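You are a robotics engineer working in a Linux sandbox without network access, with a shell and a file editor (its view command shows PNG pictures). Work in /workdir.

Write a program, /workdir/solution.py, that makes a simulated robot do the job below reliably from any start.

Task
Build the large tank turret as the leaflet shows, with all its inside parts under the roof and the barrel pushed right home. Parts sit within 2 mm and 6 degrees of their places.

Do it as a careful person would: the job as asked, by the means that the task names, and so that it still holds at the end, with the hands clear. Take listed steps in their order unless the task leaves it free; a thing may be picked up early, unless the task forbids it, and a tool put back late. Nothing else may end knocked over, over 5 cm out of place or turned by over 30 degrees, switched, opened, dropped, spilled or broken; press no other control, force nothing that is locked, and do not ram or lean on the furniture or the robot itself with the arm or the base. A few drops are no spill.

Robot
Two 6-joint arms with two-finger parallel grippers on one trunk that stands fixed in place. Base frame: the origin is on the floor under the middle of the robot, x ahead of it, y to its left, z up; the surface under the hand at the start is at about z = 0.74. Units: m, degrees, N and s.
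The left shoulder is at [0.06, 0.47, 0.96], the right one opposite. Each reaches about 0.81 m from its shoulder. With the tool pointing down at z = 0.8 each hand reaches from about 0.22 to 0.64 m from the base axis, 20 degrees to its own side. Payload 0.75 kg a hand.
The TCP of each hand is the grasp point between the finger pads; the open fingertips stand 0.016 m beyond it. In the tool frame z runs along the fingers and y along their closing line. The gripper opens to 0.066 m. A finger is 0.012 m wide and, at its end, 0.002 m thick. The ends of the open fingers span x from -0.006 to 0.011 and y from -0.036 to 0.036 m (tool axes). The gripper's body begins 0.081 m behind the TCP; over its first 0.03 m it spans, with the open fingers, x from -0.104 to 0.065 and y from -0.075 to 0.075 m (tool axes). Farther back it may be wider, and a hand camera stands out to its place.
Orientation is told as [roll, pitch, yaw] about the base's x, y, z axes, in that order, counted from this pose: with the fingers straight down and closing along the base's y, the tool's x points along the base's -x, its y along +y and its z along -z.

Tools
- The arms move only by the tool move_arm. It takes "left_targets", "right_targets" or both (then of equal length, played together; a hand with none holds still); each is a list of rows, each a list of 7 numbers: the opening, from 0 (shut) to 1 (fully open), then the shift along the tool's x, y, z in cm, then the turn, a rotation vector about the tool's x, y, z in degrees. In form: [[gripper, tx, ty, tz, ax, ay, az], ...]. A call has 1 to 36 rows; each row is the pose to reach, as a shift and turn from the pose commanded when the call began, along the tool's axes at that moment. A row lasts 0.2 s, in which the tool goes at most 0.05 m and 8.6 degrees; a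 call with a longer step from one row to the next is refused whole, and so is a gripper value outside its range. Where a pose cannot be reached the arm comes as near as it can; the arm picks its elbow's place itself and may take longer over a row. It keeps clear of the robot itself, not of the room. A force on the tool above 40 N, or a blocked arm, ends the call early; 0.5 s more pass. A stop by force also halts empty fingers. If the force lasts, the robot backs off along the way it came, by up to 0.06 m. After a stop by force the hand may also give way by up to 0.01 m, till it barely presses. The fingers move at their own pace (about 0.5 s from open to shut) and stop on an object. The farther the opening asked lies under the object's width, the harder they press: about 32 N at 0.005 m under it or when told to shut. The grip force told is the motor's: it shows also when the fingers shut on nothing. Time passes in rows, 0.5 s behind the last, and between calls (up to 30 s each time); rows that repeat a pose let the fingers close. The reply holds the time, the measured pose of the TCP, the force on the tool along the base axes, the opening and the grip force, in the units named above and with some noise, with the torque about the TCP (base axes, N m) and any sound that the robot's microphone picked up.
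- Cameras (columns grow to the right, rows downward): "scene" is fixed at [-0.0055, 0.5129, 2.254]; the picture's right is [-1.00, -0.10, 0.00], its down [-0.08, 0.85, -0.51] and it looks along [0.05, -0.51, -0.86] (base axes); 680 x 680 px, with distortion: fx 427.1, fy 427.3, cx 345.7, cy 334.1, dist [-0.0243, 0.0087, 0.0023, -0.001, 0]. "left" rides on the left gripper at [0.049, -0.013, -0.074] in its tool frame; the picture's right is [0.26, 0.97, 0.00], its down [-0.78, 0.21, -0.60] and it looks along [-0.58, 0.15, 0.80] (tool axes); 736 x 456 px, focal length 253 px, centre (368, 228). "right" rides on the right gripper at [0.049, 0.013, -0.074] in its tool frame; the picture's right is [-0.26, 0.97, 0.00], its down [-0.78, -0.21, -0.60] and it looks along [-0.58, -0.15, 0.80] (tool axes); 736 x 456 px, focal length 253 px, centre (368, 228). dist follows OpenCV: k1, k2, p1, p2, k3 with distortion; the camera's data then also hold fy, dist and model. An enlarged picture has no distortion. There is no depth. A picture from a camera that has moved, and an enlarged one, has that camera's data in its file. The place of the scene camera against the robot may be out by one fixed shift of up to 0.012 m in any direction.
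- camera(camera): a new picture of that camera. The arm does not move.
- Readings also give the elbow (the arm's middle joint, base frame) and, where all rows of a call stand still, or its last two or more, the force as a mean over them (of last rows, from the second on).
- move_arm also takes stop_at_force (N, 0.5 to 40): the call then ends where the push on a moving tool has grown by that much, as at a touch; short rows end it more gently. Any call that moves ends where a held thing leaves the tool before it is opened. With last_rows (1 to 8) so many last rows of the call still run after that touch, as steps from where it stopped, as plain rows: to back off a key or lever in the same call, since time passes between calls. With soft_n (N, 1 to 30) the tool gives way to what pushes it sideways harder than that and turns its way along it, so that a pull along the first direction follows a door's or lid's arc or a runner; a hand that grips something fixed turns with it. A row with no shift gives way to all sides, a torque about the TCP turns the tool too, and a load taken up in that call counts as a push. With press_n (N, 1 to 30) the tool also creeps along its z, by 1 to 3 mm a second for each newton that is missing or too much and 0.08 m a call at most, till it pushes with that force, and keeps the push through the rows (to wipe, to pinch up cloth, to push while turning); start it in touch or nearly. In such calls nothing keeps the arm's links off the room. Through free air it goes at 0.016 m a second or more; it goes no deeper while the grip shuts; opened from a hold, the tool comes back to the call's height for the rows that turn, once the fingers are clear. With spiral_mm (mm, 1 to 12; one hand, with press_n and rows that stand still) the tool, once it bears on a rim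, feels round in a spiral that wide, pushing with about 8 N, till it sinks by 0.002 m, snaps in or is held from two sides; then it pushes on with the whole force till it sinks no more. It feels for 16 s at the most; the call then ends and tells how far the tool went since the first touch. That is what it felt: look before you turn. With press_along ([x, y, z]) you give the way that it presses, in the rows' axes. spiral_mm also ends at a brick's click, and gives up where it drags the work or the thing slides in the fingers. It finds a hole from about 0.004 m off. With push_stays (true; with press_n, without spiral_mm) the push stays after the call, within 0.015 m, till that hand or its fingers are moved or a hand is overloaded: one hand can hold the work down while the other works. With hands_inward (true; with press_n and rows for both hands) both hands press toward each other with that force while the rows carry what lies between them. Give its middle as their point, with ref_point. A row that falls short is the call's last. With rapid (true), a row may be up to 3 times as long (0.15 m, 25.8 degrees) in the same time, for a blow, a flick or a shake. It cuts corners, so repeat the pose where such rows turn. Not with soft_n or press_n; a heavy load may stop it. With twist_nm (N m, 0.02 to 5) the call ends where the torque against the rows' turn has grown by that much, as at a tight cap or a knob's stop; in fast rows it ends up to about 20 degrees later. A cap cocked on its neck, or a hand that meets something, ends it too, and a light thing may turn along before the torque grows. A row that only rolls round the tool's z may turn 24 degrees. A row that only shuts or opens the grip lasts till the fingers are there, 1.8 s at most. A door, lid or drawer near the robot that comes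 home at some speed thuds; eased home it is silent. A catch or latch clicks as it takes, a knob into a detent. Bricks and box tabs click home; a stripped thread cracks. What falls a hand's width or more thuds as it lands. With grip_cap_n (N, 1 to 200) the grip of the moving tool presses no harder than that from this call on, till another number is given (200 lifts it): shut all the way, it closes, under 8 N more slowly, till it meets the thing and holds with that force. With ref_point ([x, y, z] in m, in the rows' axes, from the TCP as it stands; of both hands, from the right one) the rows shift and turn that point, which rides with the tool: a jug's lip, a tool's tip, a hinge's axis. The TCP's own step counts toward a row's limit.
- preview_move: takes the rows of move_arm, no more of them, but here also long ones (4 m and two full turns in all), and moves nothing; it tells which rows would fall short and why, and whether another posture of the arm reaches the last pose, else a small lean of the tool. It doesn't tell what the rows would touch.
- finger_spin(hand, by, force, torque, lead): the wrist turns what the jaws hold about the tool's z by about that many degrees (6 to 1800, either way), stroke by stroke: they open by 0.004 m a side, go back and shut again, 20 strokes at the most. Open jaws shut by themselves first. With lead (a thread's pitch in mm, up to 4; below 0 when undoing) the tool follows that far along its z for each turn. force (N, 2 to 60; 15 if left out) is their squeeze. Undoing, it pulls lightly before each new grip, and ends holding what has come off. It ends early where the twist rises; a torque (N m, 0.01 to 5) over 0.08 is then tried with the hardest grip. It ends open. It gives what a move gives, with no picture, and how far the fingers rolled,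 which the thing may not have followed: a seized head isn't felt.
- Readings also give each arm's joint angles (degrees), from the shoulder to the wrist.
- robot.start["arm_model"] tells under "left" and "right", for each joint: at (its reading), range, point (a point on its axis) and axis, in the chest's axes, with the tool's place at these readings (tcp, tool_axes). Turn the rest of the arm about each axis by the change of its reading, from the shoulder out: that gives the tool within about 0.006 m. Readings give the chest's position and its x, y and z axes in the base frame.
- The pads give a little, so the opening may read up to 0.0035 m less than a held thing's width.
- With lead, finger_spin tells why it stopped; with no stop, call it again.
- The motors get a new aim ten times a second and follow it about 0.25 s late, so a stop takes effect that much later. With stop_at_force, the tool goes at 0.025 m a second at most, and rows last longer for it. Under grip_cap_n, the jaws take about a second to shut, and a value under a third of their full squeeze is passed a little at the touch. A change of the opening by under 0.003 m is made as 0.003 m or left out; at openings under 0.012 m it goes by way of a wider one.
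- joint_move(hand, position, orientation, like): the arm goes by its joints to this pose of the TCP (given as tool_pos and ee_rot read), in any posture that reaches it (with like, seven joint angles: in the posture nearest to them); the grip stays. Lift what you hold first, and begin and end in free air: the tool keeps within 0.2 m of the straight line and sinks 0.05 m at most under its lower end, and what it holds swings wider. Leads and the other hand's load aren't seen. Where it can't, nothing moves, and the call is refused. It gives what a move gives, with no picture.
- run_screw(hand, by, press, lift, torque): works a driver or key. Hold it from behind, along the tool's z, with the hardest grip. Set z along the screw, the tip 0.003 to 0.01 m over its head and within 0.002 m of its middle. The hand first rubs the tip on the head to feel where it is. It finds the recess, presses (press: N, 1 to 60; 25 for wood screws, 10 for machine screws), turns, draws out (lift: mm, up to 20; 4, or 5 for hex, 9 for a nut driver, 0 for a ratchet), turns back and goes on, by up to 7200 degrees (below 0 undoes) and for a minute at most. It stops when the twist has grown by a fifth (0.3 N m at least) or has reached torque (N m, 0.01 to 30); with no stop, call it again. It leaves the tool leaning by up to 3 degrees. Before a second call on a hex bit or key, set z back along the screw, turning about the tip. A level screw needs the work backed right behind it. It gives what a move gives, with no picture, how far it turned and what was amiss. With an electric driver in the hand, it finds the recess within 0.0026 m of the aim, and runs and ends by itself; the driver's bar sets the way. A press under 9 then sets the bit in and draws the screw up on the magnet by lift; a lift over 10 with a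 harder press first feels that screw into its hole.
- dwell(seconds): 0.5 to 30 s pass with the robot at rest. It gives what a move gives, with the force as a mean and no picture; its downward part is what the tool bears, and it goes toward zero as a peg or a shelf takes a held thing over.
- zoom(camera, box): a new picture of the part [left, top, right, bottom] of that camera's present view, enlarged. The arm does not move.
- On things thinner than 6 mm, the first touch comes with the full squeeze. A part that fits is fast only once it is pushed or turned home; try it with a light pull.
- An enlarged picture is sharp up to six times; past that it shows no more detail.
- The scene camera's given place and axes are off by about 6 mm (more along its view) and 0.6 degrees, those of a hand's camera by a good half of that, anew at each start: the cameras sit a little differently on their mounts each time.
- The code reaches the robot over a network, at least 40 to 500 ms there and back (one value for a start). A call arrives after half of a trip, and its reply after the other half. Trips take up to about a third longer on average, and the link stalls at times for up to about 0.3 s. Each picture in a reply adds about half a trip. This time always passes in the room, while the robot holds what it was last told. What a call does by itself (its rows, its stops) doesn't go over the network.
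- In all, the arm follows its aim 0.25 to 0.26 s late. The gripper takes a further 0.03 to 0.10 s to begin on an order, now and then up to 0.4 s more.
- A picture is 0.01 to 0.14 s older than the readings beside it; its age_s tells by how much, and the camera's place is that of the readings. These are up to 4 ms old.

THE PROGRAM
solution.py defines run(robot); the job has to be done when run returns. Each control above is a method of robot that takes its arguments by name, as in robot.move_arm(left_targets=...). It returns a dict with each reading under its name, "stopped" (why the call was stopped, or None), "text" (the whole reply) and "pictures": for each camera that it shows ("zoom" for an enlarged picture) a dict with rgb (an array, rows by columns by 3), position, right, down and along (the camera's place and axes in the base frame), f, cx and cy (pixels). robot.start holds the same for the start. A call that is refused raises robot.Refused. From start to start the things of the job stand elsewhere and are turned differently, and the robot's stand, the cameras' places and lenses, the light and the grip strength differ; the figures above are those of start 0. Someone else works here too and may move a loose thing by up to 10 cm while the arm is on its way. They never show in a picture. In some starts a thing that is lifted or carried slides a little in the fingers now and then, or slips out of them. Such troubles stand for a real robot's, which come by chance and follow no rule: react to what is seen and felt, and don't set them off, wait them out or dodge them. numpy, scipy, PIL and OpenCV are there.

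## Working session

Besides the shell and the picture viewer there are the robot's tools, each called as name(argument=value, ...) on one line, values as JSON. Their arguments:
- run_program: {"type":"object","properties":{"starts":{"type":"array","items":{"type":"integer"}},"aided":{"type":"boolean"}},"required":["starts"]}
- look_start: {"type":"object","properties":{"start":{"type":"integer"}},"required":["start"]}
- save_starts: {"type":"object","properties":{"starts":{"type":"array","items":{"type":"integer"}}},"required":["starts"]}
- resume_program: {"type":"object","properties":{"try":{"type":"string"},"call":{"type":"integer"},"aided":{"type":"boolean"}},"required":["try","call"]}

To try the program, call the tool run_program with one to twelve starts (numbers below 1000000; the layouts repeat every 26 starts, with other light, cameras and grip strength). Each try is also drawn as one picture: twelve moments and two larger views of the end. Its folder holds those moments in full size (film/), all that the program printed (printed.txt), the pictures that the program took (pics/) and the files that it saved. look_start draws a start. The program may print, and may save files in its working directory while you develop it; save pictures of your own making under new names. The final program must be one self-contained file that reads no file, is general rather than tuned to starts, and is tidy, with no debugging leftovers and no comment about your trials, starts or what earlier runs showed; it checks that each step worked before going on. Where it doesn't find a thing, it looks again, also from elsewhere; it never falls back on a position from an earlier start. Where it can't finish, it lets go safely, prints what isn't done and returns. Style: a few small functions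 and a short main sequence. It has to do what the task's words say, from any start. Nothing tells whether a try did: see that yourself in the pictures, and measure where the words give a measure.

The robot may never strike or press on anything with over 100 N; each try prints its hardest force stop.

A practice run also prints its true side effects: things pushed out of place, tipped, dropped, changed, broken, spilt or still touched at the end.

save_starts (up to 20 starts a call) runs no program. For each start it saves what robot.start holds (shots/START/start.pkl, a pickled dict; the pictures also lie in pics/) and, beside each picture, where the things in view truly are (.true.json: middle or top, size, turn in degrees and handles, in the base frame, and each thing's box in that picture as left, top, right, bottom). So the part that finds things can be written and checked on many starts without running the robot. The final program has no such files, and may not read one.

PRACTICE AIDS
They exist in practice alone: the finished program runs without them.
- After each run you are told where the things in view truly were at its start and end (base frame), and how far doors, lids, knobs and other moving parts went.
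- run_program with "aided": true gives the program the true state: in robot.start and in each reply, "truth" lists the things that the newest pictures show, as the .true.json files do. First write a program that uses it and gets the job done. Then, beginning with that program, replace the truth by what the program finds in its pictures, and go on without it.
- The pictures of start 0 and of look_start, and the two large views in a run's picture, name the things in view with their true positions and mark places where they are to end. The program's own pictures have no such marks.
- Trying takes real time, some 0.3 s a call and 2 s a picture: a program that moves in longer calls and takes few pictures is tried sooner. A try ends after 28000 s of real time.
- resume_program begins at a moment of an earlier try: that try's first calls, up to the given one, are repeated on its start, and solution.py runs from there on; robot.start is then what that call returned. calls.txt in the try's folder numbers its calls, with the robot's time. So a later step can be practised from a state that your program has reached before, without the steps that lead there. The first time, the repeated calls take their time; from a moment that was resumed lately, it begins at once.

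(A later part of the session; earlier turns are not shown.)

```bash
cd /workdir; cat src/a_geom.py src/b_shapes.py
```

```text
"""Builds the large tank turret of the leaflet with two arms and their hand cameras.

Lengths are in millimetres, angles in degrees, and poses are 4 x 4 matrices in the base frame.
"""
import contextlib
import copy
import itertools

import cv2
import numpy as np
from scipy.ndimage import maximum_filter1d
from scipy.optimize import least_squares
from scipy.spatial.transform import Rotation

# ---------------------------------------------------------------- poses and meshes

X, Y, Z = np.eye(3)
inv = np.linalg.inv
norm = np.linalg.norm


class Trouble(Exception):
    """A step did not work out."""


def best(found):
    """Of some (thing, score) pairs, the one with the highest score."""
    return max(found, key=lambda pair: pair[1])


def unit(v):
    return v / np.maximum(norm(v, axis=-1, keepdims=True), 1e-9)


def pose(axes=np.eye(3), place=(0, 0, 0)):
    T = np.eye(4)
    T[:3, :3], T[:3, 3] = axes, place
    return T


def shift(x=0, y=0, z=0):
    return pose(place=(x, y, z))


def turn(axis, degrees=1):
    return pose(Rotation.from_rotvec(np.multiply(axis, degrees), degrees=True).as_matrix())


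def motion(x):
    """The pose with rotation vector x[:3] and shift x[3:]."""
    return shift(*x[3:]) @ turn(x[:3])


def upright(up):
    """The least turn that makes a direction point up."""
    return pose(Rotation.align_vectors([Z], [up])[0].as_matrix())


def rotation_vector(T):
    return Rotation.from_matrix(T[:3, :3]).as_rotvec(degrees=True)


def apply(T, points):
    return points @ T[:3, :3].T + T[:3, 3]


def apply_each(poses, points):
    return points @ np.swapaxes(poses[:, :3, :3], 1, 2) + poses[:, None, :3, 3]


def lathe(profile, paint, at=np.eye(4), sides=24):
    """A turned body; its (radius, height) profile runs outward, upward and inward."""
    a = np.radians(np.arange(sides) * 360 / sides)
    return apply(at, np.array([np.c_[r * np.cos(a), r * np.sin(a), np.full(sides, z)] for r, z in profile])), paint


def prism(outline, profile, paint):
    """A body over a convex outline; its profile holds (outset, height), with outset None for the middle."""
    outline = np.array(outline, float)
    after = unit(np.roll(outline, -1, 0) - outline) @ [[0, -1], [1, 0]]
    before = np.roll(after, 1, 0)
    mitre = (after + before) / (1 + (after * before).sum(1))[:, None]
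    rings = [0 * outline + outline.mean(0) if d is None else outline + d * mitre for d, _ in profile]
    return np.array([np.c_[ring, np.full(len(ring), z)] for ring, (_, z) in zip(rings, profile)]), paint


def oblong(x0, x1, y0, y1):
    return [(x0, y0), (x1, y0), (x1, y1), (x0, y1)]


def box(x0, x1, y0, y1, z0, z1, paint, at=np.eye(4)):
    rings, _ = prism(oblong(x0, x1, y0, y1), [(None, z0), (0, z0), (0, z1), (None, z1)], paint)
    return apply(at, rings), paint


class Mesh:
    """Painted four-cornered faces and the edges between them, made of bodies given as stacks of rings."""

    def __init__(self, *bodies):
        self.bodies, faces, paints, edges, sides = bodies, [], [], [], []
        for rings, paint in bodies:
            ahead = np.roll(rings, -1, 1)
            bands, n = len(rings) - 1, rings.shape[1]
            index = len(paints) + np.arange(bands * n).reshape(bands, n)
            faces.append(np.stack([rings[:-1], ahead[:-1], ahead[1:], rings[1:]], 2).reshape(-1, 4, 3))
            paints += list(np.repeat(np.broadcast_to(paint, bands), n))
            for end, axis in ((ahead[:-1], 0), (rings[1:], 1)):
                edges.append(np.stack([rings[:-1], end], 2).reshape(-1, 2, 3))
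                sides.append(np.c_[index.ravel(), np.roll(index, 1, axis).ravel()])
        self.faces, self.paints = np.concatenate(faces), np.array(paints)
        self.edges, self.sides = np.concatenate(edges), np.concatenate(sides)
        self.normals = unit(np.cross(self.faces[:, 2] - self.faces[:, 0], self.faces[:, 3] - self.faces[:, 1]))
        a, b = self.sides.T
        self.marked = ((self.normals[a] * self.normals[b]).sum(1) < .8) | (self.paints[a] != self.paints[b])
        self.corners = np.unique(self.faces.reshape(-1, 3).round(2), axis=0)
        self.middle = (self.corners.min(0) + self.corners.max(0)) / 2
        self.radius = norm(self.corners - self.middle, axis=1).max()

    def points(self, step):
        """The corners, and points about a step apart along the long edges."""
        long = self.edges[norm(self.edges[:, 1] - self.edges[:, 0], axis=1) > step]
        points = np.concatenate([self.corners] + [np.linspace(a, b, int(norm(b - a) / step) + 2) for a, b in long])
        return points[np.unique((3 * points / step).round(), axis=0, return_index=True)[1]]

    def joined(self, other, T):
        return Mesh(*self.bodies, *[(apply(T, rings), paint) for rings, paint in other.bodies])


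def first_hit(faces, rays):
    """Depth and index of the face that each ray from the origin meets first; index -1 for none."""
    normals = np.cross(faces[:, 2] - faces[:, 0], faces[:, 3] - faces[:, 1])
    offsets = (normals * faces[:, 0]).sum(1)
    front = np.flatnonzero(offsets < 0)
    walls = np.cross(faces[front], np.roll(faces[front], -1, 1)).astype('f4')
    rays = rays.astype('f4')
    inside = np.ones((len(rays), len(front)), bool)
    for k in range(4):
        inside &= rays @ walls[:, k].T <= 1e-4
    ray, face = np.nonzero(inside)
    face = front[face]
    reach = offsets[face] / np.minimum((rays[ray] * normals[face]).sum(1), -1e-9)
    order = np.argsort(-reach)
    depth, index = np.full(len(rays), np.inf), np.full(len(rays), -1)
    depth[ray[order]], index[ray[order]] = reach[order], face[order]
    return depth, index


# ---------------------------------------------------------------- the kit, the board and the hand

GREEN, BROWN, BRASS, RED, BLACK, GREY, WHITE, STEEL, WOOD, BLUE, ANY = range(11)
ALONG_X, ALONG_Y, DOWN = turn(Y, 90), turn(X, -90), turn(Y, 180)
TABLE, BOARD_TOP, BOARD_HALF, GRID = 740, 748, np.array([150, 400]), 50
RIM = [(87.5, 25.1), (78.5, 38.5), (61.5, 50.2), (34.8, 59.4), (-1.1, 61.5), (-31.8, 55.4), (-59.2, 47.2),
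       (-78.6, 36.5), (-87.5, 19.1)]
RIM += [(x, -y) for x, y in RIM[::-1]]
LARGE = 60
RACK_AT, RADIO_AT, BREECH_AT, PEGS_AT = (-54.3, 0), (28, 36.4), (41.4, 0), [(-14, 30), (-14, -30)]
CUPOLA_AT, HATCH_AT = (-2.2, 27.1), (5.8, -27.9)
BORE = shift(126.5, 0, 26.5) @ ALONG_X


def rod(radius, z0, z1, paint, at=np.eye(4), sides=12):
    return lathe([(0, z0), (radius, z0), (radius, z1), (0, z1)], paint, at, sides)


def frame(x, y, a, b):
    return prism(oblong(x - a, x + a, y - b, y + b), [(.3, 4), (2.1, 4), (2.1, 10.5), (1.8, 10.5), (.3, 8.5), (.3, 4)], GREY)


def ring(at, inner, outer):
    return lathe([(inner, 3), (outer, 3), (outer, 6.3), (inner + 1, 6.3), (inner, 5), (inner, 3)], GREEN, shift(*at))


SHELL = Mesh(
    prism(RIM, [(None, 0), (2.4, 0), (5.6, 10), (4.7, 20), (2.4, 35), (0, 50), (-3.3, 50), (1.4, 20), (-3.7, 4), (None, 4)],
          [GREEN] * 6 + [WHITE] * 3),
    frame(*RACK_AT, 13, 28), frame(*RADIO_AT, 15, 8), frame(*BREECH_AT, 20, 10),
    *[lathe([(0, 4), (3, 4), (3, 14.7), (1.8, 16), (0, 16)], GREY, shift(*at), 12) for at in PEGS_AT],
    box(88, 94.5, -24, 24, 0, 46.5, GREEN), box(94.5, 103, -24, 24, 0, 7.5, GREEN),
    *[box(94.5, 100.5, y, y + 3.7, 7.5, 39, GREEN) for y in (-24, 20.3)],
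    *[box(100.5, 103, y, y + 11, 7.5, 39, GREEN) for y in (-24, 13)])
ROOF = Mesh(
    prism(RIM, [(None, -6), (-5.2, -6), (-3.2, 0), (0, 0), (0, 3), (None, 3)], [GREY] * 2 + [GREEN] * 3),
    ring(CUPOLA_AT, 18.3, 23), ring(HATCH_AT, 13.3, 17.3),
    *[lathe([(0, 3), (11, 3), (11, 13.5), (10, 15.3), (6, 17.1), (0, 17.7)], GREEN, shift(x), 16) for x in (-46.2, -69.3)],
    *[rod(4.5, 3, 6.4, GREEN, shift(53.2, y)) for y in (-24, 24)])
RADIO = Mesh(box(-15, 15, -8, 8, 0, 27, GREY), box(-12, 12, -5, 5, 27, 27.1, WHITE),
             *[rod(2.4, 27.1, 27.4, RED, shift(x), 8) for x in (-7.5, 0, 7.5)])
RACK = Mesh(box(-13, 13, -28, 28, 0, 10, WHITE), *[box(-12.9, 12.9, y - 1.5, y + 1.5, 10, 30, WHITE) for y in (-18, 18)],
            *[rod(4, -28, 28, [ANY, BRASS, ANY], shift(x, 0, z) @ ALONG_Y) for x in (-8.6, 0, 8.6) for z in (15, 24)])
SEAT = Mesh(lathe([(0, 10), (3, 10), (3, 1.5), (4.5, 0), (8, 0), (8, 14), (9.2, 14), (11, 15.8), (11, 24.2), (9.2, 26), (0, 26)],
                  [GREY] * 5 + [BROWN] * 5))
BREECH = Mesh(box(-20, 20, -10, 10, 0, 21.7, GREY), box(-33.6, -5, -12, 12, 12.6, 37, STEEL),
              box(-26.5, -12, -7, 7, 37, 37.1, GREY), rod(8, -5, 38, GREY, shift(z=28) @ ALONG_X, 24))
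CUPOLA = Mesh(lathe([(15, -6), (16.8, -6), (18, -4.7), (18, 0), (23, 0), (23, 16), (16.3, 16), (15, 14.7), (15, 0), (15, -6)],
                    [GREY] * 3 + [GREEN] * 5 + [GREY], sides=30),
              *[box(22, 23.4, -4, 4, 9, 11, BLACK, turn(Z, a)) for a in range(0, 360, 60)])
WIDE_HATCH = Mesh(lathe([(0, -6), (13.5, -6), (14.7, -4.7), (14.7, 0), (21, 0), (21, 2), (6.5, 3.6), (6.5, 13.5),
                         (5, 15), (0, 15)], [GREY] * 3 + [GREEN] * 6))
SMALL_HATCH = Mesh(lathe([(0, -6), (11.8, -6), (13, -4.7), (13, 0), (17.1, 0), (17.1, 1.8), (16.8, 2.6), (16, 3), (0, 3)],
                         [GREY] * 3 + [GREEN] * 5), box(-9, 9, -2.4, 2.4, 3, 12.6, GREY))
MANTLET = Mesh(box(0, 5, -20, 20, 0, 38, GREEN),
               lathe([(0, 5), (11, 5), (11, 31.5), (6.3, 31.5), (4.65, 30), (4.65, 7), (0, 7)], GREEN, shift(z=19) @ ALONG_X))
BARREL = Mesh(lathe([(0, -25), (3.3, -25), (4.5, -23.8), (4.5, 0), (6.6, 0), (4.3, 205), (4.8, 205), (4.8, 212), (0, 212)],
                    [STEEL] * 3 + [GREEN] * 5, sides=16))
STUB = Mesh(lathe([(0, -25), (4.5, -25), (4.5, 0), (6.6, 0), (6, 50)], [STEEL] * 2 + [GREEN] * 2, sides=16))  # the barrel's root
SITE = Mesh(*[prism(RIM, [(None, 0), (d, 0), (d, 50), (None, 50)], GREEN) for d in (14, 0, -15)], box(80, 138, -32, 32, 0, 50, GREEN))
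FINGERTIP, FULL_OPEN = 16.5, 66
FINGER = [(-55, -32, 29, 6.5, 25), (-42, -25, 25, 6, 25), (-26, -16.7, 16.8, 4, 19.3), (FINGERTIP, -1.4, 8.4, 0, 1.9)]


def fingers(opening, sections=FINGER):
    """Both fingers in the tool frame, from sections (z, back, front, inner face, outer face)."""
    bodies = []
    for side in (1, -1):
        rings = [np.c_[oblong(x0, x1, *sorted(side * (opening / 2 + np.array([y0, y1])))), [z] * 4]
                 for z, x0, x1, y0, y1 in sections]
        bodies.append((np.array([0 * rings[0] + rings[0].mean(0), *rings, 0 * rings[0] + rings[-1].mean(0)]), BLACK))
    return Mesh(*bodies)


FINGER_POINTS = fingers(.2).points(5)
BODY_POINTS = Mesh(box(-108, 69, -79, 79, -110, -77, BLACK), box(-36, 78, -40, 40, -77, -57, BLACK),
                   box(-36, 33, -79, 79, -77, -55, BLACK)).points(16)


def hand_points(openings):
    """Points of the hand in the tool frame, for each of some openings."""
    spread = np.r_[np.sign(FINGER_POINTS * Y), 0 * BODY_POINTS] / 2
    return np.r_[FINGER_POINTS, BODY_POINTS] + np.multiply.outer(np.minimum(openings, FULL_OPEN), spread)


# Fixed on the board, in its frame: the cradle's four blocks, the mantlet's stand, the barrel's notched rests and the label.
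FITTINGS = [(-24, -11, 29, 69, 9), (121, 134, 29, 69, 9), (35, 75, 144, 158, 9), (35, 75, -62, -48, 9),
            (-66, -14, -131, -114, 14), (-49, -30, -151, -137, 14),
            *[(x0, x1, y, y + 16, z) for y in (-103, -239) for x0, x1, z in ((-125, -120, 18), (-120, -104, 10.5), (-104, -99, 18))],
            (-149, -131, 214, 378, 0)]
BOARD = Mesh(box(-150, 150, -400, 400, -8, 0, BLUE), *[box(x0, x1, y0, y1, -1, z, WOOD) for x0, x1, y0, y1, z in FITTINGS])
LEAFLET = Mesh(*[box(165 + z / 2.75, 400, -240, 195, 0, z + 30, WHITE) for z in range(40, 265, 30)])  # room left for it
TRUNK = Mesh(box(0, 175, -700, 700, 0, 850, BLACK))  # room left for the plate that the arms stand on, in the base frame
LEANS, ROUND = (0, 8, -8, 16, -16, 25, -25, 34, -34, 43, -43, 52, -52), range(0, 360, 20)
FLIPS = LEANS + tuple(sign * a for a in (65, 90, 102, 115, 135, 180) for sign in (1, -1))


def grips(width, at, past, headings=(0, 180), leans=LEANS, cost=0):
    """Tool poses that hold a part round the origin of `at`, with the fingertips that far past it."""
    return [(at @ turn(Z, heading) @ turn(Y, -lean) @ DOWN @ shift(-3.5, 0, past - FINGERTIP), width, cost)
            for heading in headings for lean in leans]


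def wall_grips(a, b):
    """Grips on the shell's wall between two of its corners; they cost more where the shell would swing in them."""
    at = shift(*(a + b) / 2) @ turn(Z, np.degrees(np.arctan2(*(a - b)[1::-1])))
    return grips(6, at @ turn(X, 9), 10, cost=abs(at[:3, 0] @ at[:3, 3]) / 12)


def closes_freely(points, grip, width):
    """Whether the fingers come down to that width without meeting any of a part's points."""
    x, y, z = apply(inv(grip), points).T
    back, front, inner = (np.interp(z, np.array(FINGER)[:, 0], edge) for edge in np.array(FINGER)[:, 1:4].T)
    return not ((z < FINGERTIP + .3) & (x > back - 1.2) & (x < front + 1.2) & (np.abs(y) > width / 2 + inner + 1.2)).any()


class Part:
    """A thing of the kit: its place in the turret, how it may lie and be held, and where it is now.

    `turns` counts the ways round that it fits, `sink` is how deep it goes in, and `ups` point up when it lies at rest."""

    def __init__(self, name, mesh, colours, place, turns, sink, ups, holds):
        self.name, self.mesh, self.colours, self.turns, self.sink = name, mesh, colours, turns, sink
        self.places = np.array([place @ turn(Z, a) for a in np.arange(0, 360, 360 / turns)])
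        self.rests = [upright(up) for up in unit(np.array(ups, float))]
        fine = mesh.points(2)
        holds = [hold for hold in holds if mesh.radius > LARGE or closes_freely(fine, *hold[:2])]
        self.grips, self.widths, self.costs = map(np.array, zip(*holds))
        self.points, self.pose = mesh.points(6), None
        self.leeway = 0  # how far the fingers may seem to overlap other things; it grows when no grip is left

    def shun(self, k):
        """Makes a grip that has failed, and those like it, dearer."""
        self.costs = self.costs + 3 / (1 + np.array([gap(grip, self.grips[k], 30) for grip in self.grips]) / 10)

    def is_upright(self, T, cosine):
        return T[..., 2, :3] @ self.rests[0][2, :3] > cosine

    def unspun(self, T, was):
        """A fitted pose, for a round part without the spin about its axis, which no picture shows."""
        return T @ turn(Z, -rotation_vector(inv(was) @ T)[2]) if self.turns > 6 else T

    def laid_flat(self, T):
        """The pose in which the part would lie on level ground that is nearest to a given one."""
        ups = np.array([(T @ inv(self.places[0]) @ place @ inv(rest))[:3, 2] for place in self.places for rest in self.rests])
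        middle = shift(*apply(T, self.mesh.middle))
        return middle @ upright(ups[ups[:, 2].argmax()]) @ inv(middle) @ T


def kit():
    """The parts in the leaflet's order."""
    return [
        Part('shell', SHELL, [GREEN, WHITE], np.eye(4), 1, 0, [Z],
             [g for a, b in zip(RIM[2:15], RIM[3:16]) for g in wall_grips(np.r_[a, 40], np.r_[b, 40])]),
        Part('rack', RACK, [BRASS, WHITE], shift(*RACK_AT, 4), 2, 6.5, [Z, X, Y, -Z],
             grips(25.5, shift(z=25), 4.5, (90, 270)) + grips(56, shift(z=20), 5, leans=FLIPS, cost=2)),
        Part('radio', RADIO, [GREY, RED, WHITE], shift(*RADIO_AT, 4), 2, 6.5, [Z, Y, X, -Z],
             grips(16, shift(z=21), 3.5, leans=FLIPS) + grips(30, shift(z=21), 3.5, (90, 270), FLIPS)),
        *[Part('seat', SEAT, [BROWN, GREY], shift(*at, 4), 18, 12, [Z, (1, 0, .19), (1, 0, -1.1), -Z],
               grips(22, shift(z=20), 5, ROUND, FLIPS)
               + grips(26, shift(z=13) @ turn(X, 90), 4, [0], range(0, 360, 20), cost=6)) for at in PEGS_AT],
        Part('breech', BREECH, [BLACK, GREY, WHITE], shift(*BREECH_AT, 4), 1, 6.5, [Z, Y, -Y, -Z],
             grips(24, shift(-12, 0, 29), 7)
             + [g for a in (90, -90) for g in grips(37, shift(-12, 0, 18.5) @ turn(X, a), 5)]
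             + grips(40, shift(z=5), 3, (90, 270), [sign * a for a in range(95, 150, 10) for sign in (1, -1)], cost=3)
             + [g for a in range(-130, 131, 20) for g in grips(16, shift(28, 0, 28) @ turn(X, a), 4, leans=LEANS[:9], cost=2)]),
        Part('mantlet', MANTLET, [GREEN], shift(95, 0, 7.5), 1, 32, [(-.285, 0, 1), X, Z, (-.33, 1, 0), (-.33, -1, 0)],
             grips(22, shift(21, 0, 19), 6, leans=FLIPS)
             + [g for a in (-90, -45, -20, 20, 45, 90) for g in grips(22, shift(21, 0, 19) @ turn(X, a), 6, leans=LEANS[:7], cost=2)]
             + grips(40, shift(2.5, 0, 30), 5, leans=FLIPS, cost=3)
             + [g for y in (-14, 14) for g in grips(5, shift(2.5, y, 33), 4, (90, 270), cost=3)]),
        Part('roof', ROOF, [GREEN], shift(z=50), 1, 6, [Z],
             grips(24.5, shift(2.2, -2.7, 3) @ turn(Z, 8.3), 6, leans=LEANS[:9])
             + grips(22, shift(-46.2, 0, 10), 5.5, (0, 30, 150, 180, 210, 330), cost=4)),
        Part('small hatch', SMALL_HATCH, [GREEN], shift(*HATCH_AT, 56.4), 2, 6, [Z, (1, 0, -1.3), (0, 1, -1.5)],
             grips(5, shift(z=9), 4) + grips(18, shift(z=9), 4, (90, 270), cost=.5) + grips(5, shift(z=10.5), 3.5, cost=1)
             + grips(34, shift(z=1), 3, range(0, 360, 30), FLIPS, cost=2)),
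        Part('cupola', CUPOLA, [GREEN], shift(*CUPOLA_AT, 56.5), 6, 6, [Z, X, -Z],
             [g for lean in FLIPS  # leaning ahead shows the slots
              for g in grips(46, shift(z=9), 6, range(0, 360, 15), [lean], cost=2 * (lean < 0))]),
        Part('wide hatch', WIDE_HATCH, [GREEN], shift(*CUPOLA_AT, 72.6), 18, 6, [Z, (1, 0, -1.3)],
             grips(13, shift(z=10), 4.5, ROUND) + grips(13, shift(z=11.5), 4, ROUND, cost=1)
             + grips(42, shift(z=1), 3, (0, 180), FLIPS[7:], cost=2)),
        Part('barrel', BARREL, [GREEN], BORE, 36, 25, [(-1, 0, -.01)],
             [g for z, heading, cost in ((45, 180, 0), (58, 180, 3), (90, 180, 20), (45, 0, 20))  # heading 180 shows the spigot
              for a in range(-30, 31, 10)
              for g in grips(13.2 - z / 50, shift(z=z) @ turn(Z, a) @ turn(Y, -90), 4, [heading], LEANS[:11], cost)])]
```

```bash
cd /workdir; cat src/c_vision.py src/d_arm.py
```

```text
# ---------------------------------------------------------------- seeing

BOARD_BLUE = np.array([68, 100, 137])
# For each paint: redness, blueness and brightness (as in Picture.colours), and how far each may be off.
PAINTS = np.array([[-.18, -.85, 4.35, .17, .3, .65], [.8, -.62, 4.1, .2, .25, .7], [.66, -2, 4.4, .36, .75, .7],
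                   [1.5, -.4, 4.4, .55, .3, .6], [0, 0, 3.55, .27, .35, .5], [0, -.08, 4.2, .23, .3, .65],
                   [.06, -.25, 4.85, .18, .26, .65], [0, -.1, 4.7, .4, .5, .9], [.44, -.8, 4.9, .12, .2, .45],
                   [-.82, .7, 4.6, .2, .2, .5], [0, 0, 0, 99, 99, 99]], 'f4')


def likeness(colours, paints):
    table = PAINTS[paints]
    return 1 / (1 + (((colours - table[..., :3]) / table[..., 3:]) ** 2).sum(-1) ** 2 / 6)


def weights(paints):
    """Edges with the same paint on both sides are often faint, and count less."""
    return np.where(paints[0] == paints[1], .25, 1)


def sample(image, uv):
    flat = (uv - .5).astype('f4').reshape(-1, uv.shape[-2], 2)
    found = cv2.remap(image, flat, None, cv2.INTER_LINEAR, borderMode=cv2.BORDER_REPLICATE)
    return found.reshape(uv.shape[:-1] + image.shape[2:])


class Picture:
    """A picture of a hand's camera, with the readings of that arm."""

    def __init__(self, arm, data):
        self.arm, self.rgb, self.opening = arm, data['rgb'], arm.opening
        self.focus, self.centre = data['f'], np.array([data['cx'], data['cy']])
        self.readings = arm.inverse(arm.reading)
        self.locate()

    def locate(self):
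        """Works out where the camera was, and which pixels the fingers leave clear."""
        self.tool = self.arm.forward(self.readings + self.arm.offsets)
        self.camera = self.tool @ self.arm.mount
        self.view, self.blurred = inv(self.camera), {}
        self.clear = np.ones(self.rgb.shape[:2], 'u1')
        corners = fingers(self.opening).corners
        for side in (1, -1):
            finger = np.vstack([corners[corners[:, 1] * side > 0], [-20, side * (self.opening / 2 + 40), -60]])
            self.cover(apply(self.tool, finger), .5, self.clear)
        self.clear[[0, 1, -2, -1]] = self.clear[:, [0, 1, -2, -1]] = 0

    def relative_to(self, T):
        """This picture with its camera placed in the frame of a pose."""
        picture = copy.copy(self)
        picture.camera, picture.view = inv(T) @ self.camera, self.view @ T
        return picture

    def cover(self, points, margin, image, value=0):
        """Paints over the convex hull of some points, and a margin round it."""
        hull = cv2.convexHull(self.project(points).astype('i4'))
        cv2.fillConvexPoly(image, hull, value)
        cv2.polylines(image, [hull], True, value, min(int(2 * margin * self.scale(points.mean(0))) + 1, 99))

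    def project(self, points):
        seen = apply(self.view, points)
        return seen[..., :2] / np.maximum(seen[..., 2:], 3) * self.focus + self.centre

    def scale(self, point):
        """Pixels to the millimetre at a point."""
        return self.focus / max(apply(self.view, point)[2], 3)

    def rays(self, uv):
        return np.c_[(uv - self.centre) / self.focus, np.ones(len(uv))]

    def colours(self, blur):
        """Redness, blueness and brightness on log scales."""
        blur = 2 ** round(np.log2(max(blur, 1)))
        if blur not in self.blurred:
            logs = np.log(cv2.GaussianBlur(self.rgb * self.arm.balance.astype('f4'), (0, 0), .8 * blur) + 10)
            self.blurred[blur] = logs @ np.array([[2.5, 0, 0], [-2.5, -2.5, 1], [0, 2.5, 0]], 'f4')
        return self.blurred[blur]

    def contour(self, mesh, T, count, others=()):
        """Points on the visible edges of a mesh: their places, normals in the picture, paints on both sides, spacing."""
        faces, edges = apply(self.view @ T, mesh.faces), apply(T, mesh.edges)
        a, b = (((mesh.normals @ (self.view @ T)[:3, :3].T) * faces[:, 0]).sum(1) < 0)[mesh.sides.T]
        edges = edges[(a != b) | (a & mesh.marked)]
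        ends = np.cumsum(norm(edges[:, 1] - edges[:, 0], axis=1))
        along = (np.arange(count) + .5) * ends[-1] / count
        index = np.searchsorted(ends, along)
        tangents = unit(edges[index, 1] - edges[index, 0])
        points = edges[index, 1] - tangents * (ends[index] - along)[:, None]
        uv, depth = self.project(points), apply(self.view, points)[:, 2]
        run = self.project(points + .1 * tangents) - uv
        normals = unit(run) @ [[0, 1], [-1, 0]]
        keep = (sample(self.clear, uv) > 0) & (depth > 10) & (norm(run, axis=1) * depth > .04 * self.focus)
        points, uv, normals, depth = points[keep], uv[keep], normals[keep], depth[keep]
        faces = np.concatenate([faces] + [apply(self.view @ P, other.faces) for other, P in others])
        paints = np.concatenate([mesh.paints] + [other.paints for other, _ in others] + [[ANY]])
        reach, hit = first_hit(faces, self.rays(np.r_[uv + .1 * normals, uv - .1 * normals]))
        keep = reach.reshape(2, -1).max(0) > depth - .7
        return points[keep], normals[keep], paints[hit].reshape(2, -1)[:, keep], ends[-1] / count

    def drift(self, mesh, A, B):
        """How far (mm) a mesh's outline lies apart in this picture between two poses."""
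        points, normals, _, _ = self.contour(mesh, A, 600)
        moves = ((self.project(apply(B @ inv(A), points)) - self.project(points)) * normals).sum(1)
        return np.quantile(np.abs(moves), .9) / self.scale(A[:3, 3]) if len(moves) else np.inf

    def edginess(self, uv, normals, paints, width):
        """Contrast across edges supposed at these pixels, and how well the colours on both sides suit them."""
        image = self.colours(width / 1.5)
        a, b = sample(image, uv + width * normals), sample(image, uv - width * normals)
        return norm(a - b, axis=-1), (.15 + .85 * likeness(a, paints[0])) * (.15 + .85 * likeness(b, paints[1]))

    def edges_near(self, points, normals, paints, reach):
        """Offsets (mm) and strengths of the edges within reach of contour points, along their normals."""
        scale = self.focus / apply(self.view, points)[:, 2]
        steps = np.linspace(-reach, reach, 25)[:, None]
        uv = self.project(points) + (steps * scale)[..., None] * normals
        contrast, suits = self.edginess(uv, normals, paints, max(1.5, reach * np.median(scale) / 6))
        a, b, c = contrast[:-2], contrast[1:-1], contrast[2:]
        offsets = steps[1:-1] + reach / 24 * np.clip((a - c) / np.minimum(a - 2 * b + c, -1e-6), -1, 1)
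        peaks = (b >= a) & (b > c) & (sample(self.clear, uv[1:-1]) > 0)
        return offsets, peaks * b ** 2 / (b ** 2 + .03) * suits[1:-1]


def fit(mesh, T, pictures, freedom, reaches=(5, 2.5, 1.5), others=(), count=500):
    """Moves a mesh onto the edges in pictures, within its freedom (degrees about and mm along the base axes).

    Returns the pose and the share of the visible contour that was found there."""
    pivot, start, x, score = shift(*apply(T, mesh.middle)), T, np.zeros(6), 0
    for reach in reaches:
        found = []
        for picture in pictures:
            points, normals, paints, spacing = picture.contour(mesh, T, count, others)
            if len(points) > 8:
                seen = apply(picture.view, points)
                push = np.c_[normals, -(normals * seen[:, :2]).sum(1) / seen[:, 2]] @ picture.view[:3, :3]
                J = np.c_[np.radians(np.cross(points - apply(T, mesh.middle), push)), push]
                grain = np.maximum(1, 2.5 * seen[:, 2] / picture.focus)
                offsets, strengths = picture.edges_near(points, normals, paints, reach)
                lengths = weights(paints) * spacing / grain ** 2
                found.append((J, offsets.T + (J @ x)[:, None], strengths.T, lengths))
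        if not found:
            return T, 0
        J, offsets, strengths, lengths = map(np.concatenate, zip(*found))
        for spread in np.geomspace(reach / 2, reach / 5, 8):
            pulls = strengths * np.exp(-.5 * ((offsets - (J @ x)[:, None]) / spread) ** 2)
            pulls *= (lengths / (pulls.sum(1) + .1))[:, None]
            x = np.linalg.solve(J.T * pulls.sum(1) @ J + np.diag(1 / np.square(freedom)), J.T @ (pulls * offsets).sum(1))
        T = pivot @ motion(x) @ inv(pivot) @ start
        score = np.average((strengths * np.exp(-((offsets - (J @ x)[:, None]) / .8) ** 2)).max(1), weights=lengths)
    return T, score


def slide(mesh, T, picture, shifts, width, others=(), count=150):
    """The best of some shifts of a pose, judged by edges of the given coarseness (mm), and its score."""
    points, normals, paints, _ = picture.contour(mesh, T, count, others)
    if len(points) < 8:
        return T, 0
    uv = picture.project(points + shifts[:, None])
    contrast, suits = picture.edginess(uv, normals, paints, max(1.5, width * picture.scale(points.mean(0))))
    scores = np.average(contrast / (contrast + .4) * suits, 1, weights(paints))
    return shift(*shifts[scores.argmax()]) @ T, scores.max()


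def turned_to_slots(T, picture):
    """The cupola's pose, turned so that its six vision slots lie on the dark marks round its wall, if they show."""
    a = np.radians(np.arange(0, 360, 2))
    rings = apply(T, np.array([np.c_[23 * np.cos(a), 23 * np.sin(a), 0 * a + z] for z in (6, 10, 14)]))
    low, middle, high = sample(picture.colours(1)[..., 2] * picture.clear, picture.project(rings))
    facing = (unit(picture.camera[:3, 3] - rings[1]) * unit(rings[1] - apply(T, 10 * Z))).sum(1)
    wave = (np.clip(np.minimum(low, high) - middle, 0, 1) * np.maximum(facing - .1, 0) * np.exp(6j * a)).sum()
    return T @ turn(Z, np.degrees(np.angle(wave)) / 6) if abs(wave) > .08 else T


def lattice(reach, step, axes=(X, Y)):
    steps = np.arange(-(reach // step), reach // step + 1) * step
    return np.array(list(itertools.product(steps, repeat=len(axes)))) @ np.array(axes)


def find_mount(arm, pictures):
    """Sets where the camera sits on the hand, from the outline of the fingers."""
    tips = fingers(arm.opening, FINGER[-2:])
    tips.marked[:] = False
    tips.sides[(tips.edges[..., 2] < 0).all(1)] = 0
    picture = copy.copy(pictures[0])
    bright = np.sort([p.rgb for p in pictures], 0)[-2]
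    picture.rgb = np.maximum(bright, (48 / arm.balance).astype('f4'))  # hides the fingers' hollows
    picture.blurred, picture.clear = {}, np.ones_like(picture.clear)
    T = picture.tool
    for reach, step in ((15, 1.5), (4, .8)):
        T, _ = slide(tips, T, picture, lattice(reach, step, (X, Y, Z)), step / 1.5)
    T, score = fit(tips, T, [picture], [.1, .1, .1, 9, 9, 9])
    if score < .3:
        raise Trouble(f'the {arm.side} camera does not show the fingers')
    arm.mount = inv(T) @ picture.camera


def find_balance(arm, pictures):
    """Sets the factors that take out a camera's colour cast, from the blue of the board."""
    blue = np.concatenate([p.rgb[blue_of(p) > 0] for p in pictures])
    if len(blue) < 10000:
        raise Trouble(f'the {arm.side} camera does not show the board')
    arm.balance = BOARD_BLUE / np.median(blue, 0)


def blue_of(picture):
    colours = picture.colours(1)
    return ((colours[..., 1] - colours[..., 0] > .75) & (colours[..., 0] < -.3) & (colours[..., 2] > 3.7)) * picture.clear


def board_marks(picture):
    """Rays to points of the board's outline and to points of its printed grid."""
    blue, colours = cv2.morphologyEx(blue_of(picture), cv2.MORPH_OPEN, np.ones((3, 3))), picture.colours(1)
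    warmth = colours[..., 0] - colours[..., 1]
    wood = ((warmth > .7) & (colours[..., 0] > .2) & (colours[..., 2] > 4.3)).astype('u1')
    rim = (np.abs(warmth + .15) < .55) * cv2.dilate(blue, np.ones((5, 5))) * cv2.dilate(wood, np.ones((5, 5))) * picture.clear
    grey = colours[..., 2] + colours[..., 0] / 5
    ridge = (grey - cv2.GaussianBlur(grey, (0, 0), 2.5)) * cv2.erode(blue, np.ones((9, 9)))
    lines = ridge > max(np.quantile(ridge, 1 - .06 * blue.mean()), .005)
    return [picture.rays(np.argwhere(mask)[::step, ::-1] + .5) for mask, step in ((rim, 3), (lines, 4))]


def on_plane(camera, rays, height=0):
    rays = rays @ camera[:3, :3].T
    return camera[:2, 3] + rays[:, :2] * (camera[2, 3] - height) / np.maximum(-rays[:, 2:], .05)


def rough_board(pictures):
    """The place, square to the robot, where the board would cover the most blue."""
    ground = lattice(700, 10).reshape(141, 141, 3) + [400, 0, BOARD_TOP]
    votes = sum(sample((2. * blue_of(p) - 1) * p.clear, p.project(ground)) * (unit(p.camera[:3, 3] - ground)[..., 2] > .5)
                for p in pictures)
    return shift(*ground.reshape(-1, 3)[cv2.blur(np.sign(votes), tuple(BOARD_HALF[::-1] // 5 + 1)).argmax()])


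def calibrate(arms, pictures):
    """Finds each camera's mount and colour cast, the errors of the joint readings, and the pose of the board."""
    for arm in arms:
        find_balance(arm, [p for p in pictures if p.arm is arm])
        find_mount(arm, [p for p in pictures if p.arm is arm])
    for picture in pictures:
        picture.locate()
    marks, guess = [board_marks(p) for p in pictures], rough_board(pictures)
    doubt = np.r_[np.tile([3] * 6 + [.4] * 6, 2), 10, 50, 50, .5]  # joints and mount of each arm, then the board

    def unpack(x):
        errors = {arm: (y[:6], motion(y[6:]) @ arm.mount) for arm, y in zip(arms, x[:24].reshape(2, 12))}
        return guess @ motion([0, 0, *x[24:]]), errors

    def misses(x, spread, grid):
        board, errors = unpack(x)
        out = [x / doubt]
        for picture, (rim, lines) in zip(pictures, marks):
            offsets, mount = errors[picture.arm]
            camera = inv(board) @ picture.arm.forward(picture.readings + offsets) @ mount
            miss = (np.abs(on_plane(camera, rim)) - BOARD_HALF).max(1)
            if grid:
                off = (on_plane(camera, lines) + GRID / 2) % GRID - GRID / 2
                miss = np.r_[miss[::4], off[np.arange(len(off)), np.abs(off).argmin(1)]]
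            out.append(.5 * miss / np.hypot(miss, spread))
        return np.concatenate(out)

    x = np.zeros(len(doubt))
    for stage in ((30, False), (10, False), (3, False), (3, True), (1.2, True)):
        x = least_squares(misses, x, x_scale=doubt, args=stage, max_nfev=12, ftol=1e-4).x
    if np.quantile(np.abs(misses(x, 1.2, True)), .4) > .35:
        raise Trouble("the board's grid is not made out")
    board, errors = unpack(x)
    for arm in arms:
        arm.offsets, arm.mount = errors[arm]
        arm.read(arm.reply)
    for picture in pictures:
        picture.locate()
    return board


# ---------------------------------------------------------------- the arms

JOINT_LOW, JOINT_HIGH = np.array([-165, -95, 22, -140, 15, -168]), np.array([165, 67, 165, 140, 122, 168])
UPPER_ARM, FOREARM, WRIST = np.array([60, 0, 300]), 300, 200
SAG, PACE = np.array([0, -1.15, -.55, 0, 0, 0]), np.array([3, 3, 4, 6, 6, 8])
FRICTION, JERK = np.array([.24, .75, .38, .2, .17, .27]), np.array([.1, .09, .15, .13, .15, .15])


def between(A, B, share):
    """The pose that lies this share of the straight way from A to B."""
    step = inv(A) @ B
    return A @ motion(share * np.r_[rotation_vector(step), step[:3, 3]])


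def gap(A, B, lever=100):
    """How far two poses are apart, a turn being counted at the end of a lever."""
    step = inv(A) @ B
    return norm(step[:3, 3]) + lever * np.radians(norm(rotation_vector(step)))


class Arm:
    """One arm, moved so as to make up for the sag and the friction of its joints."""

    def __init__(self, robot, side):
        self.robot, self.side, self.sign = robot, side, 1 if side == 'left' else -1
        self.shoulder = np.array([60, 470 * self.sign, 960])
        self.offsets, self.sag, self.play = np.zeros(6), SAG.copy(), np.ones(6)
        self.grip, self.balance = FULL_OPEN, np.ones(3)
        self.load = self.held = None  # the part in the hand, and its pose in the tool frame
        self.read(robot.start)
        self.command = self.reading
        self.mount = inv(self.reading) @ camera_pose(robot.start['pictures'][side])

    def forward(self, q):
        elbow = shift(*self.shoulder) @ turn(Z, q[0]) @ turn(Y, q[1]) @ shift(*UPPER_ARM) @ turn(Y, q[2])
        return elbow @ shift(z=FOREARM) @ pose(Rotation.from_euler('ZYZ', q[3:], degrees=True).as_matrix()) @ shift(z=WRIST)

    def inverse(self, T):
        """Joint angles for one pose or a stack of poses; beyond its reach the arm is stretched."""
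        w = T[..., :3, 3] - WRIST * T[..., :3, 2] - self.shoulder
        upper, crank = norm(UPPER_ARM), np.arctan2(UPPER_ARM[0], UPPER_ARM[2])
        bend = np.arccos(np.clip(((w * w).sum(-1) - upper ** 2 - FOREARM ** 2) / (2 * upper * FOREARM), -1, 1))
        lift = np.arctan2(norm(w[..., :2], axis=-1), w[..., 2]) - np.arctan2(FOREARM * np.sin(bend), upper + FOREARM * np.cos(bend))
        swing = np.arctan2(w[..., 1], w[..., 0])
        R = np.swapaxes(Rotation.from_euler('ZY', np.stack([swing, lift + bend], -1)).as_matrix(), -1, -2) @ T[..., :3, :3]
        wrist = np.arctan2(R[..., 1, 2], R[..., 0, 2]), np.arccos(np.clip(R[..., 2, 2], -1, 1)), np.arctan2(R[..., 2, 1], -R[..., 2, 0])
        return np.degrees(np.stack([swing, lift - crank, bend + crank, *wrist], -1))

    def spare(self, T):
        """Degrees that the tightest joint has left at these poses."""
        q = self.inverse(T) - self.offsets
        return np.minimum(q - JOINT_LOW, JOINT_HIGH - q).min(-1)

    def call(self, control, **arguments):
        try:
            return getattr(self.robot, control)(**arguments)
        except self.robot.Refused as refusal:
            raise Trouble(f'{control} was refused: {refusal}') from refusal

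    def read(self, reply):
        angles, place = reply[self.side + '_ee_rot'], reply[self.side + '_tool_pos']
        self.reading = pose(Rotation.from_euler('xyz', angles, degrees=True).as_matrix(), 1000 * np.array(place)) @ DOWN
        self.joints = self.inverse(self.reading) + self.offsets
        self.tool = self.forward(self.joints)
        self.opening = 1000 * reply[self.side + '_opening']
        self.reply = reply

    def send(self, joint_rows):
        """Commands true joint angles, row by row, in steps that the robot takes."""
        poses = [self.command]
        for q in joint_rows:
            A, B = poses[-1], self.forward(q - self.offsets + self.sag * self.strain(q))
            n = int(max(norm(B[:3, 3] - A[:3, 3]) / 48, norm(rotation_vector(inv(A) @ B)) / 8.3)) + 1
            poses += [between(A, B, k / n) for k in range(1, n + 1)]
        for k in range(1, len(poses), 36):
            steps = inv(self.command) @ np.array(poses[k:k + 36])
            rows = [[self.grip / FULL_OPEN, *S[:3, 3] / 10, *rotation_vector(S)] for S in steps]
            self.read(self.call('move_arm', **{self.side + '_targets': np.array(rows).tolist()}))
            self.command = self.command @ steps[-1]
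            if self.reply['stopped'] or 'out of reach' in self.reply['text']:
                self.command = self.reading
                raise Trouble(f"the {self.side} arm was stopped: {self.reply['stopped'] or 'out of reach'}")

    def strain(self, q):
        """How the shoulder's load, and with it its sag and friction, grows with the reach."""
        return np.array([1, norm(self.forward(q)[:2, 3] - self.shoulder[:2]) / 480, 1, 1, 1, 1])

    def follow(self, path, learn=True):
        """Goes through joint angles, leading each joint against its friction, and ends with no pull on them."""
        path = np.array(path)
        ways = np.clip(np.diff(np.vstack([self.joints, path]), axis=0) / .01, -1, 1)
        rows = [q + self.strain(q) * FRICTION * self.play * way for q, way in zip(path, ways)]
        self.send(rows + rows[-1:] * 2 + [path[-1]])
        if learn:
            miss = np.clip(path[-1] - self.joints, -1, 1) * np.abs(ways[-1])
            self.sag = np.clip(self.sag + miss * [.1, .4, .3, .1, .15, .1], SAG - .6, SAG + .6)
            self.play = np.clip(self.play + .06 * miss * ways[-1] / FRICTION, .5, 1.6)

    def glide(self, T, step=10, learn=True):
        """Goes straight to a pose, by that many millimetres a row."""
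        n = int(gap(self.tool, T) / step) + 1
        self.follow(self.inverse(np.array([between(self.tool, T, k / n) for k in range(1, n + 1)])), learn)

    def settle(self, T, within, point=np.zeros(3), loose=Z):
        """Nudges the tool to a pose, as judged at a point that it carries and less strictly along one direction.

        Joints stick and jerk, so only those move that do more good than harm."""
        def miss(q):
            P = self.forward(q)
            off = apply(P, point) - apply(T, point)
            return np.r_[.6 * rotation_vector(P @ inv(T)), off - .5 * (off @ loose) * loose]

        for attempt in range(12):
            now = miss(self.joints)
            note('nudge', miss=norm(now))
            if norm(now) < within * 1.05 ** attempt or (attempt > 2 and norm(now) > 3):
                break
            J = np.array([miss(self.joints + .1 * e) - now for e in np.eye(6)]).T / .1
            options = []
            for moving in list(itertools.product((0, 1), repeat=6))[1:]:
                step = np.linalg.lstsq(J * moving, -now, rcond=None)[0]
                options.append((norm(now + J @ step) ** 2 + norm(J * moving * JERK) ** 2, step))
            step = min(options, key=lambda option: option[0])[1]
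            self.follow(np.linspace(self.joints, self.joints + step, int(np.abs(step).max() / .3) + 3)[1:])

    def wiggle(self, T, twist):
        """Presses lightly toward a pose while the wrist circles and twists."""
        q, a = self.inverse(T), np.radians(np.arange(12) * 75)
        lead = self.strain(q) * FRICTION * [0, 1, .5, 0, 0, 0]
        circles = np.c_[np.zeros((12, 3)), .65 * np.cos(a) / max(np.sin(np.radians(q[4])), .5), .65 * np.sin(a), twist * np.sin(1.4 * a)]
        self.send([*(q + lead + circles), q + lead, q])

    def work_in(self, T, twist=None):
        """Goes down to a pose, wiggling where the tool is held back if a twist is given; returns how far it stays short."""
        def short():
            return self.tool[2, 3] - T[2, 3]

        stalls = 0
        while short() > .3 and stalls < 2:
            was = short()
            self.glide(shift(z=max(was - 4, -1.5)) @ T, 3, learn=False)
            note('push', lag=short(), off=(T - self.tool)[:3, 3], force=self.reply[self.side + '_wrist_force'])
            if twist and short() > max(was - 2.5, 1):
                self.wiggle(shift(z=short() - 2) @ T, twist)
                note('wiggle', lag=short(), off=(T - self.tool)[:3, 3])
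            stalls = stalls + 1 if short() > was - .8 else 0
        return short()

    def travel(self, T, lifts=lambda way: np.zeros(len(way))):
        """Goes to a pose by the joints, with each pose on the way lifted by as much as `lifts` asks for."""
        a, b = self.joints, self.inverse(T)
        way = np.array([self.forward(q) for q in np.linspace(a, b, int((np.abs(b - a) / PACE).max()) + 2)])
        lifts = maximum_filter1d(np.maximum(lifts(way), 0), 3)
        way[:, 2, 3] += lifts
        path = np.clip(self.inverse(way), JOINT_LOW + self.offsets, JOINT_HIGH + self.offsets)
        if lifts[0] > 3:
            self.glide(self.forward(path[0]), learn=False)
        self.follow(path[1:])
        if lifts[-1] > 0:
            self.glide(T)

    def jump(self, T):
        """Goes to a pose high above the table, which makes the commanded pose known."""
        angles = Rotation.from_matrix((T @ DOWN)[:3, :3]).as_euler('xyz', degrees=True)
        q = self.inverse(T) * [-self.sign, 1, 1, -self.sign, 1, -self.sign]
        self.read(self.call('joint_move', hand=self.side, position=(T[:3, 3] / 1000).tolist(), orientation=angles.tolist(),
                            like=np.insert(q, 2, 0).tolist()))
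        self.command = T

    def look(self, point=None, size=0):
        """A picture, enlarged round a point if one is given."""
        if point is None:
            return Picture(self, self.call('camera', camera=self.side)['pictures'][self.side])
        data = self.robot.start['pictures'][self.side]
        seen, whole = apply(inv(self.tool @ self.mount), point), np.array(data['rgb'].shape[1::-1])
        half = whole / 2 * np.clip(2 * size * data['f'] / seen[2] / whole[1], 1 / 6, 1)
        middle = np.clip(seen[:2] / seen[2] * data['f'] + [data['cx'], data['cy']], half, whole - half)
        window = np.r_[middle - half, middle + half].round().astype(int).tolist()
        return Picture(self, self.call('zoom', camera=self.side, box=window)['pictures']['zoom'])

    def viewpoint(self, point, distance, headings, leans):
        """The first pose in easy reach, of those with these headings and leans, that shows a point clear of the fingers."""
        aim = apply(self.mount, distance * unit(np.array([0, -.45, 1])))
        poses = np.array([shift(*point) @ hand(0, 0, 0, a, b) @ shift(*-aim) for a in headings for b in leans])
        return poses[np.argmax(np.minimum(self.spare(poses), 8))]

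        if min(opening, self.grip, self.opening + 2) < FULL_OPEN:
            self.grip = float(np.clip(opening, 0, FULL_OPEN))
            self.send([self.joints] * 4)


def camera_pose(data):
    return pose(Rotation.from_matrix(np.array([data['right'], data['down'], data['along']]).T).as_matrix(), 1000 * np.array(data['position']))


def hand(x, y, z, heading=0, lean=0, roll=0):
    """The tool pointing down, turned to a heading, its tip leaning ahead and to the left."""
    return shift(x, y, z) @ turn(Z, heading) @ turn(Y, -lean) @ turn(X, roll) @ DOWN
```

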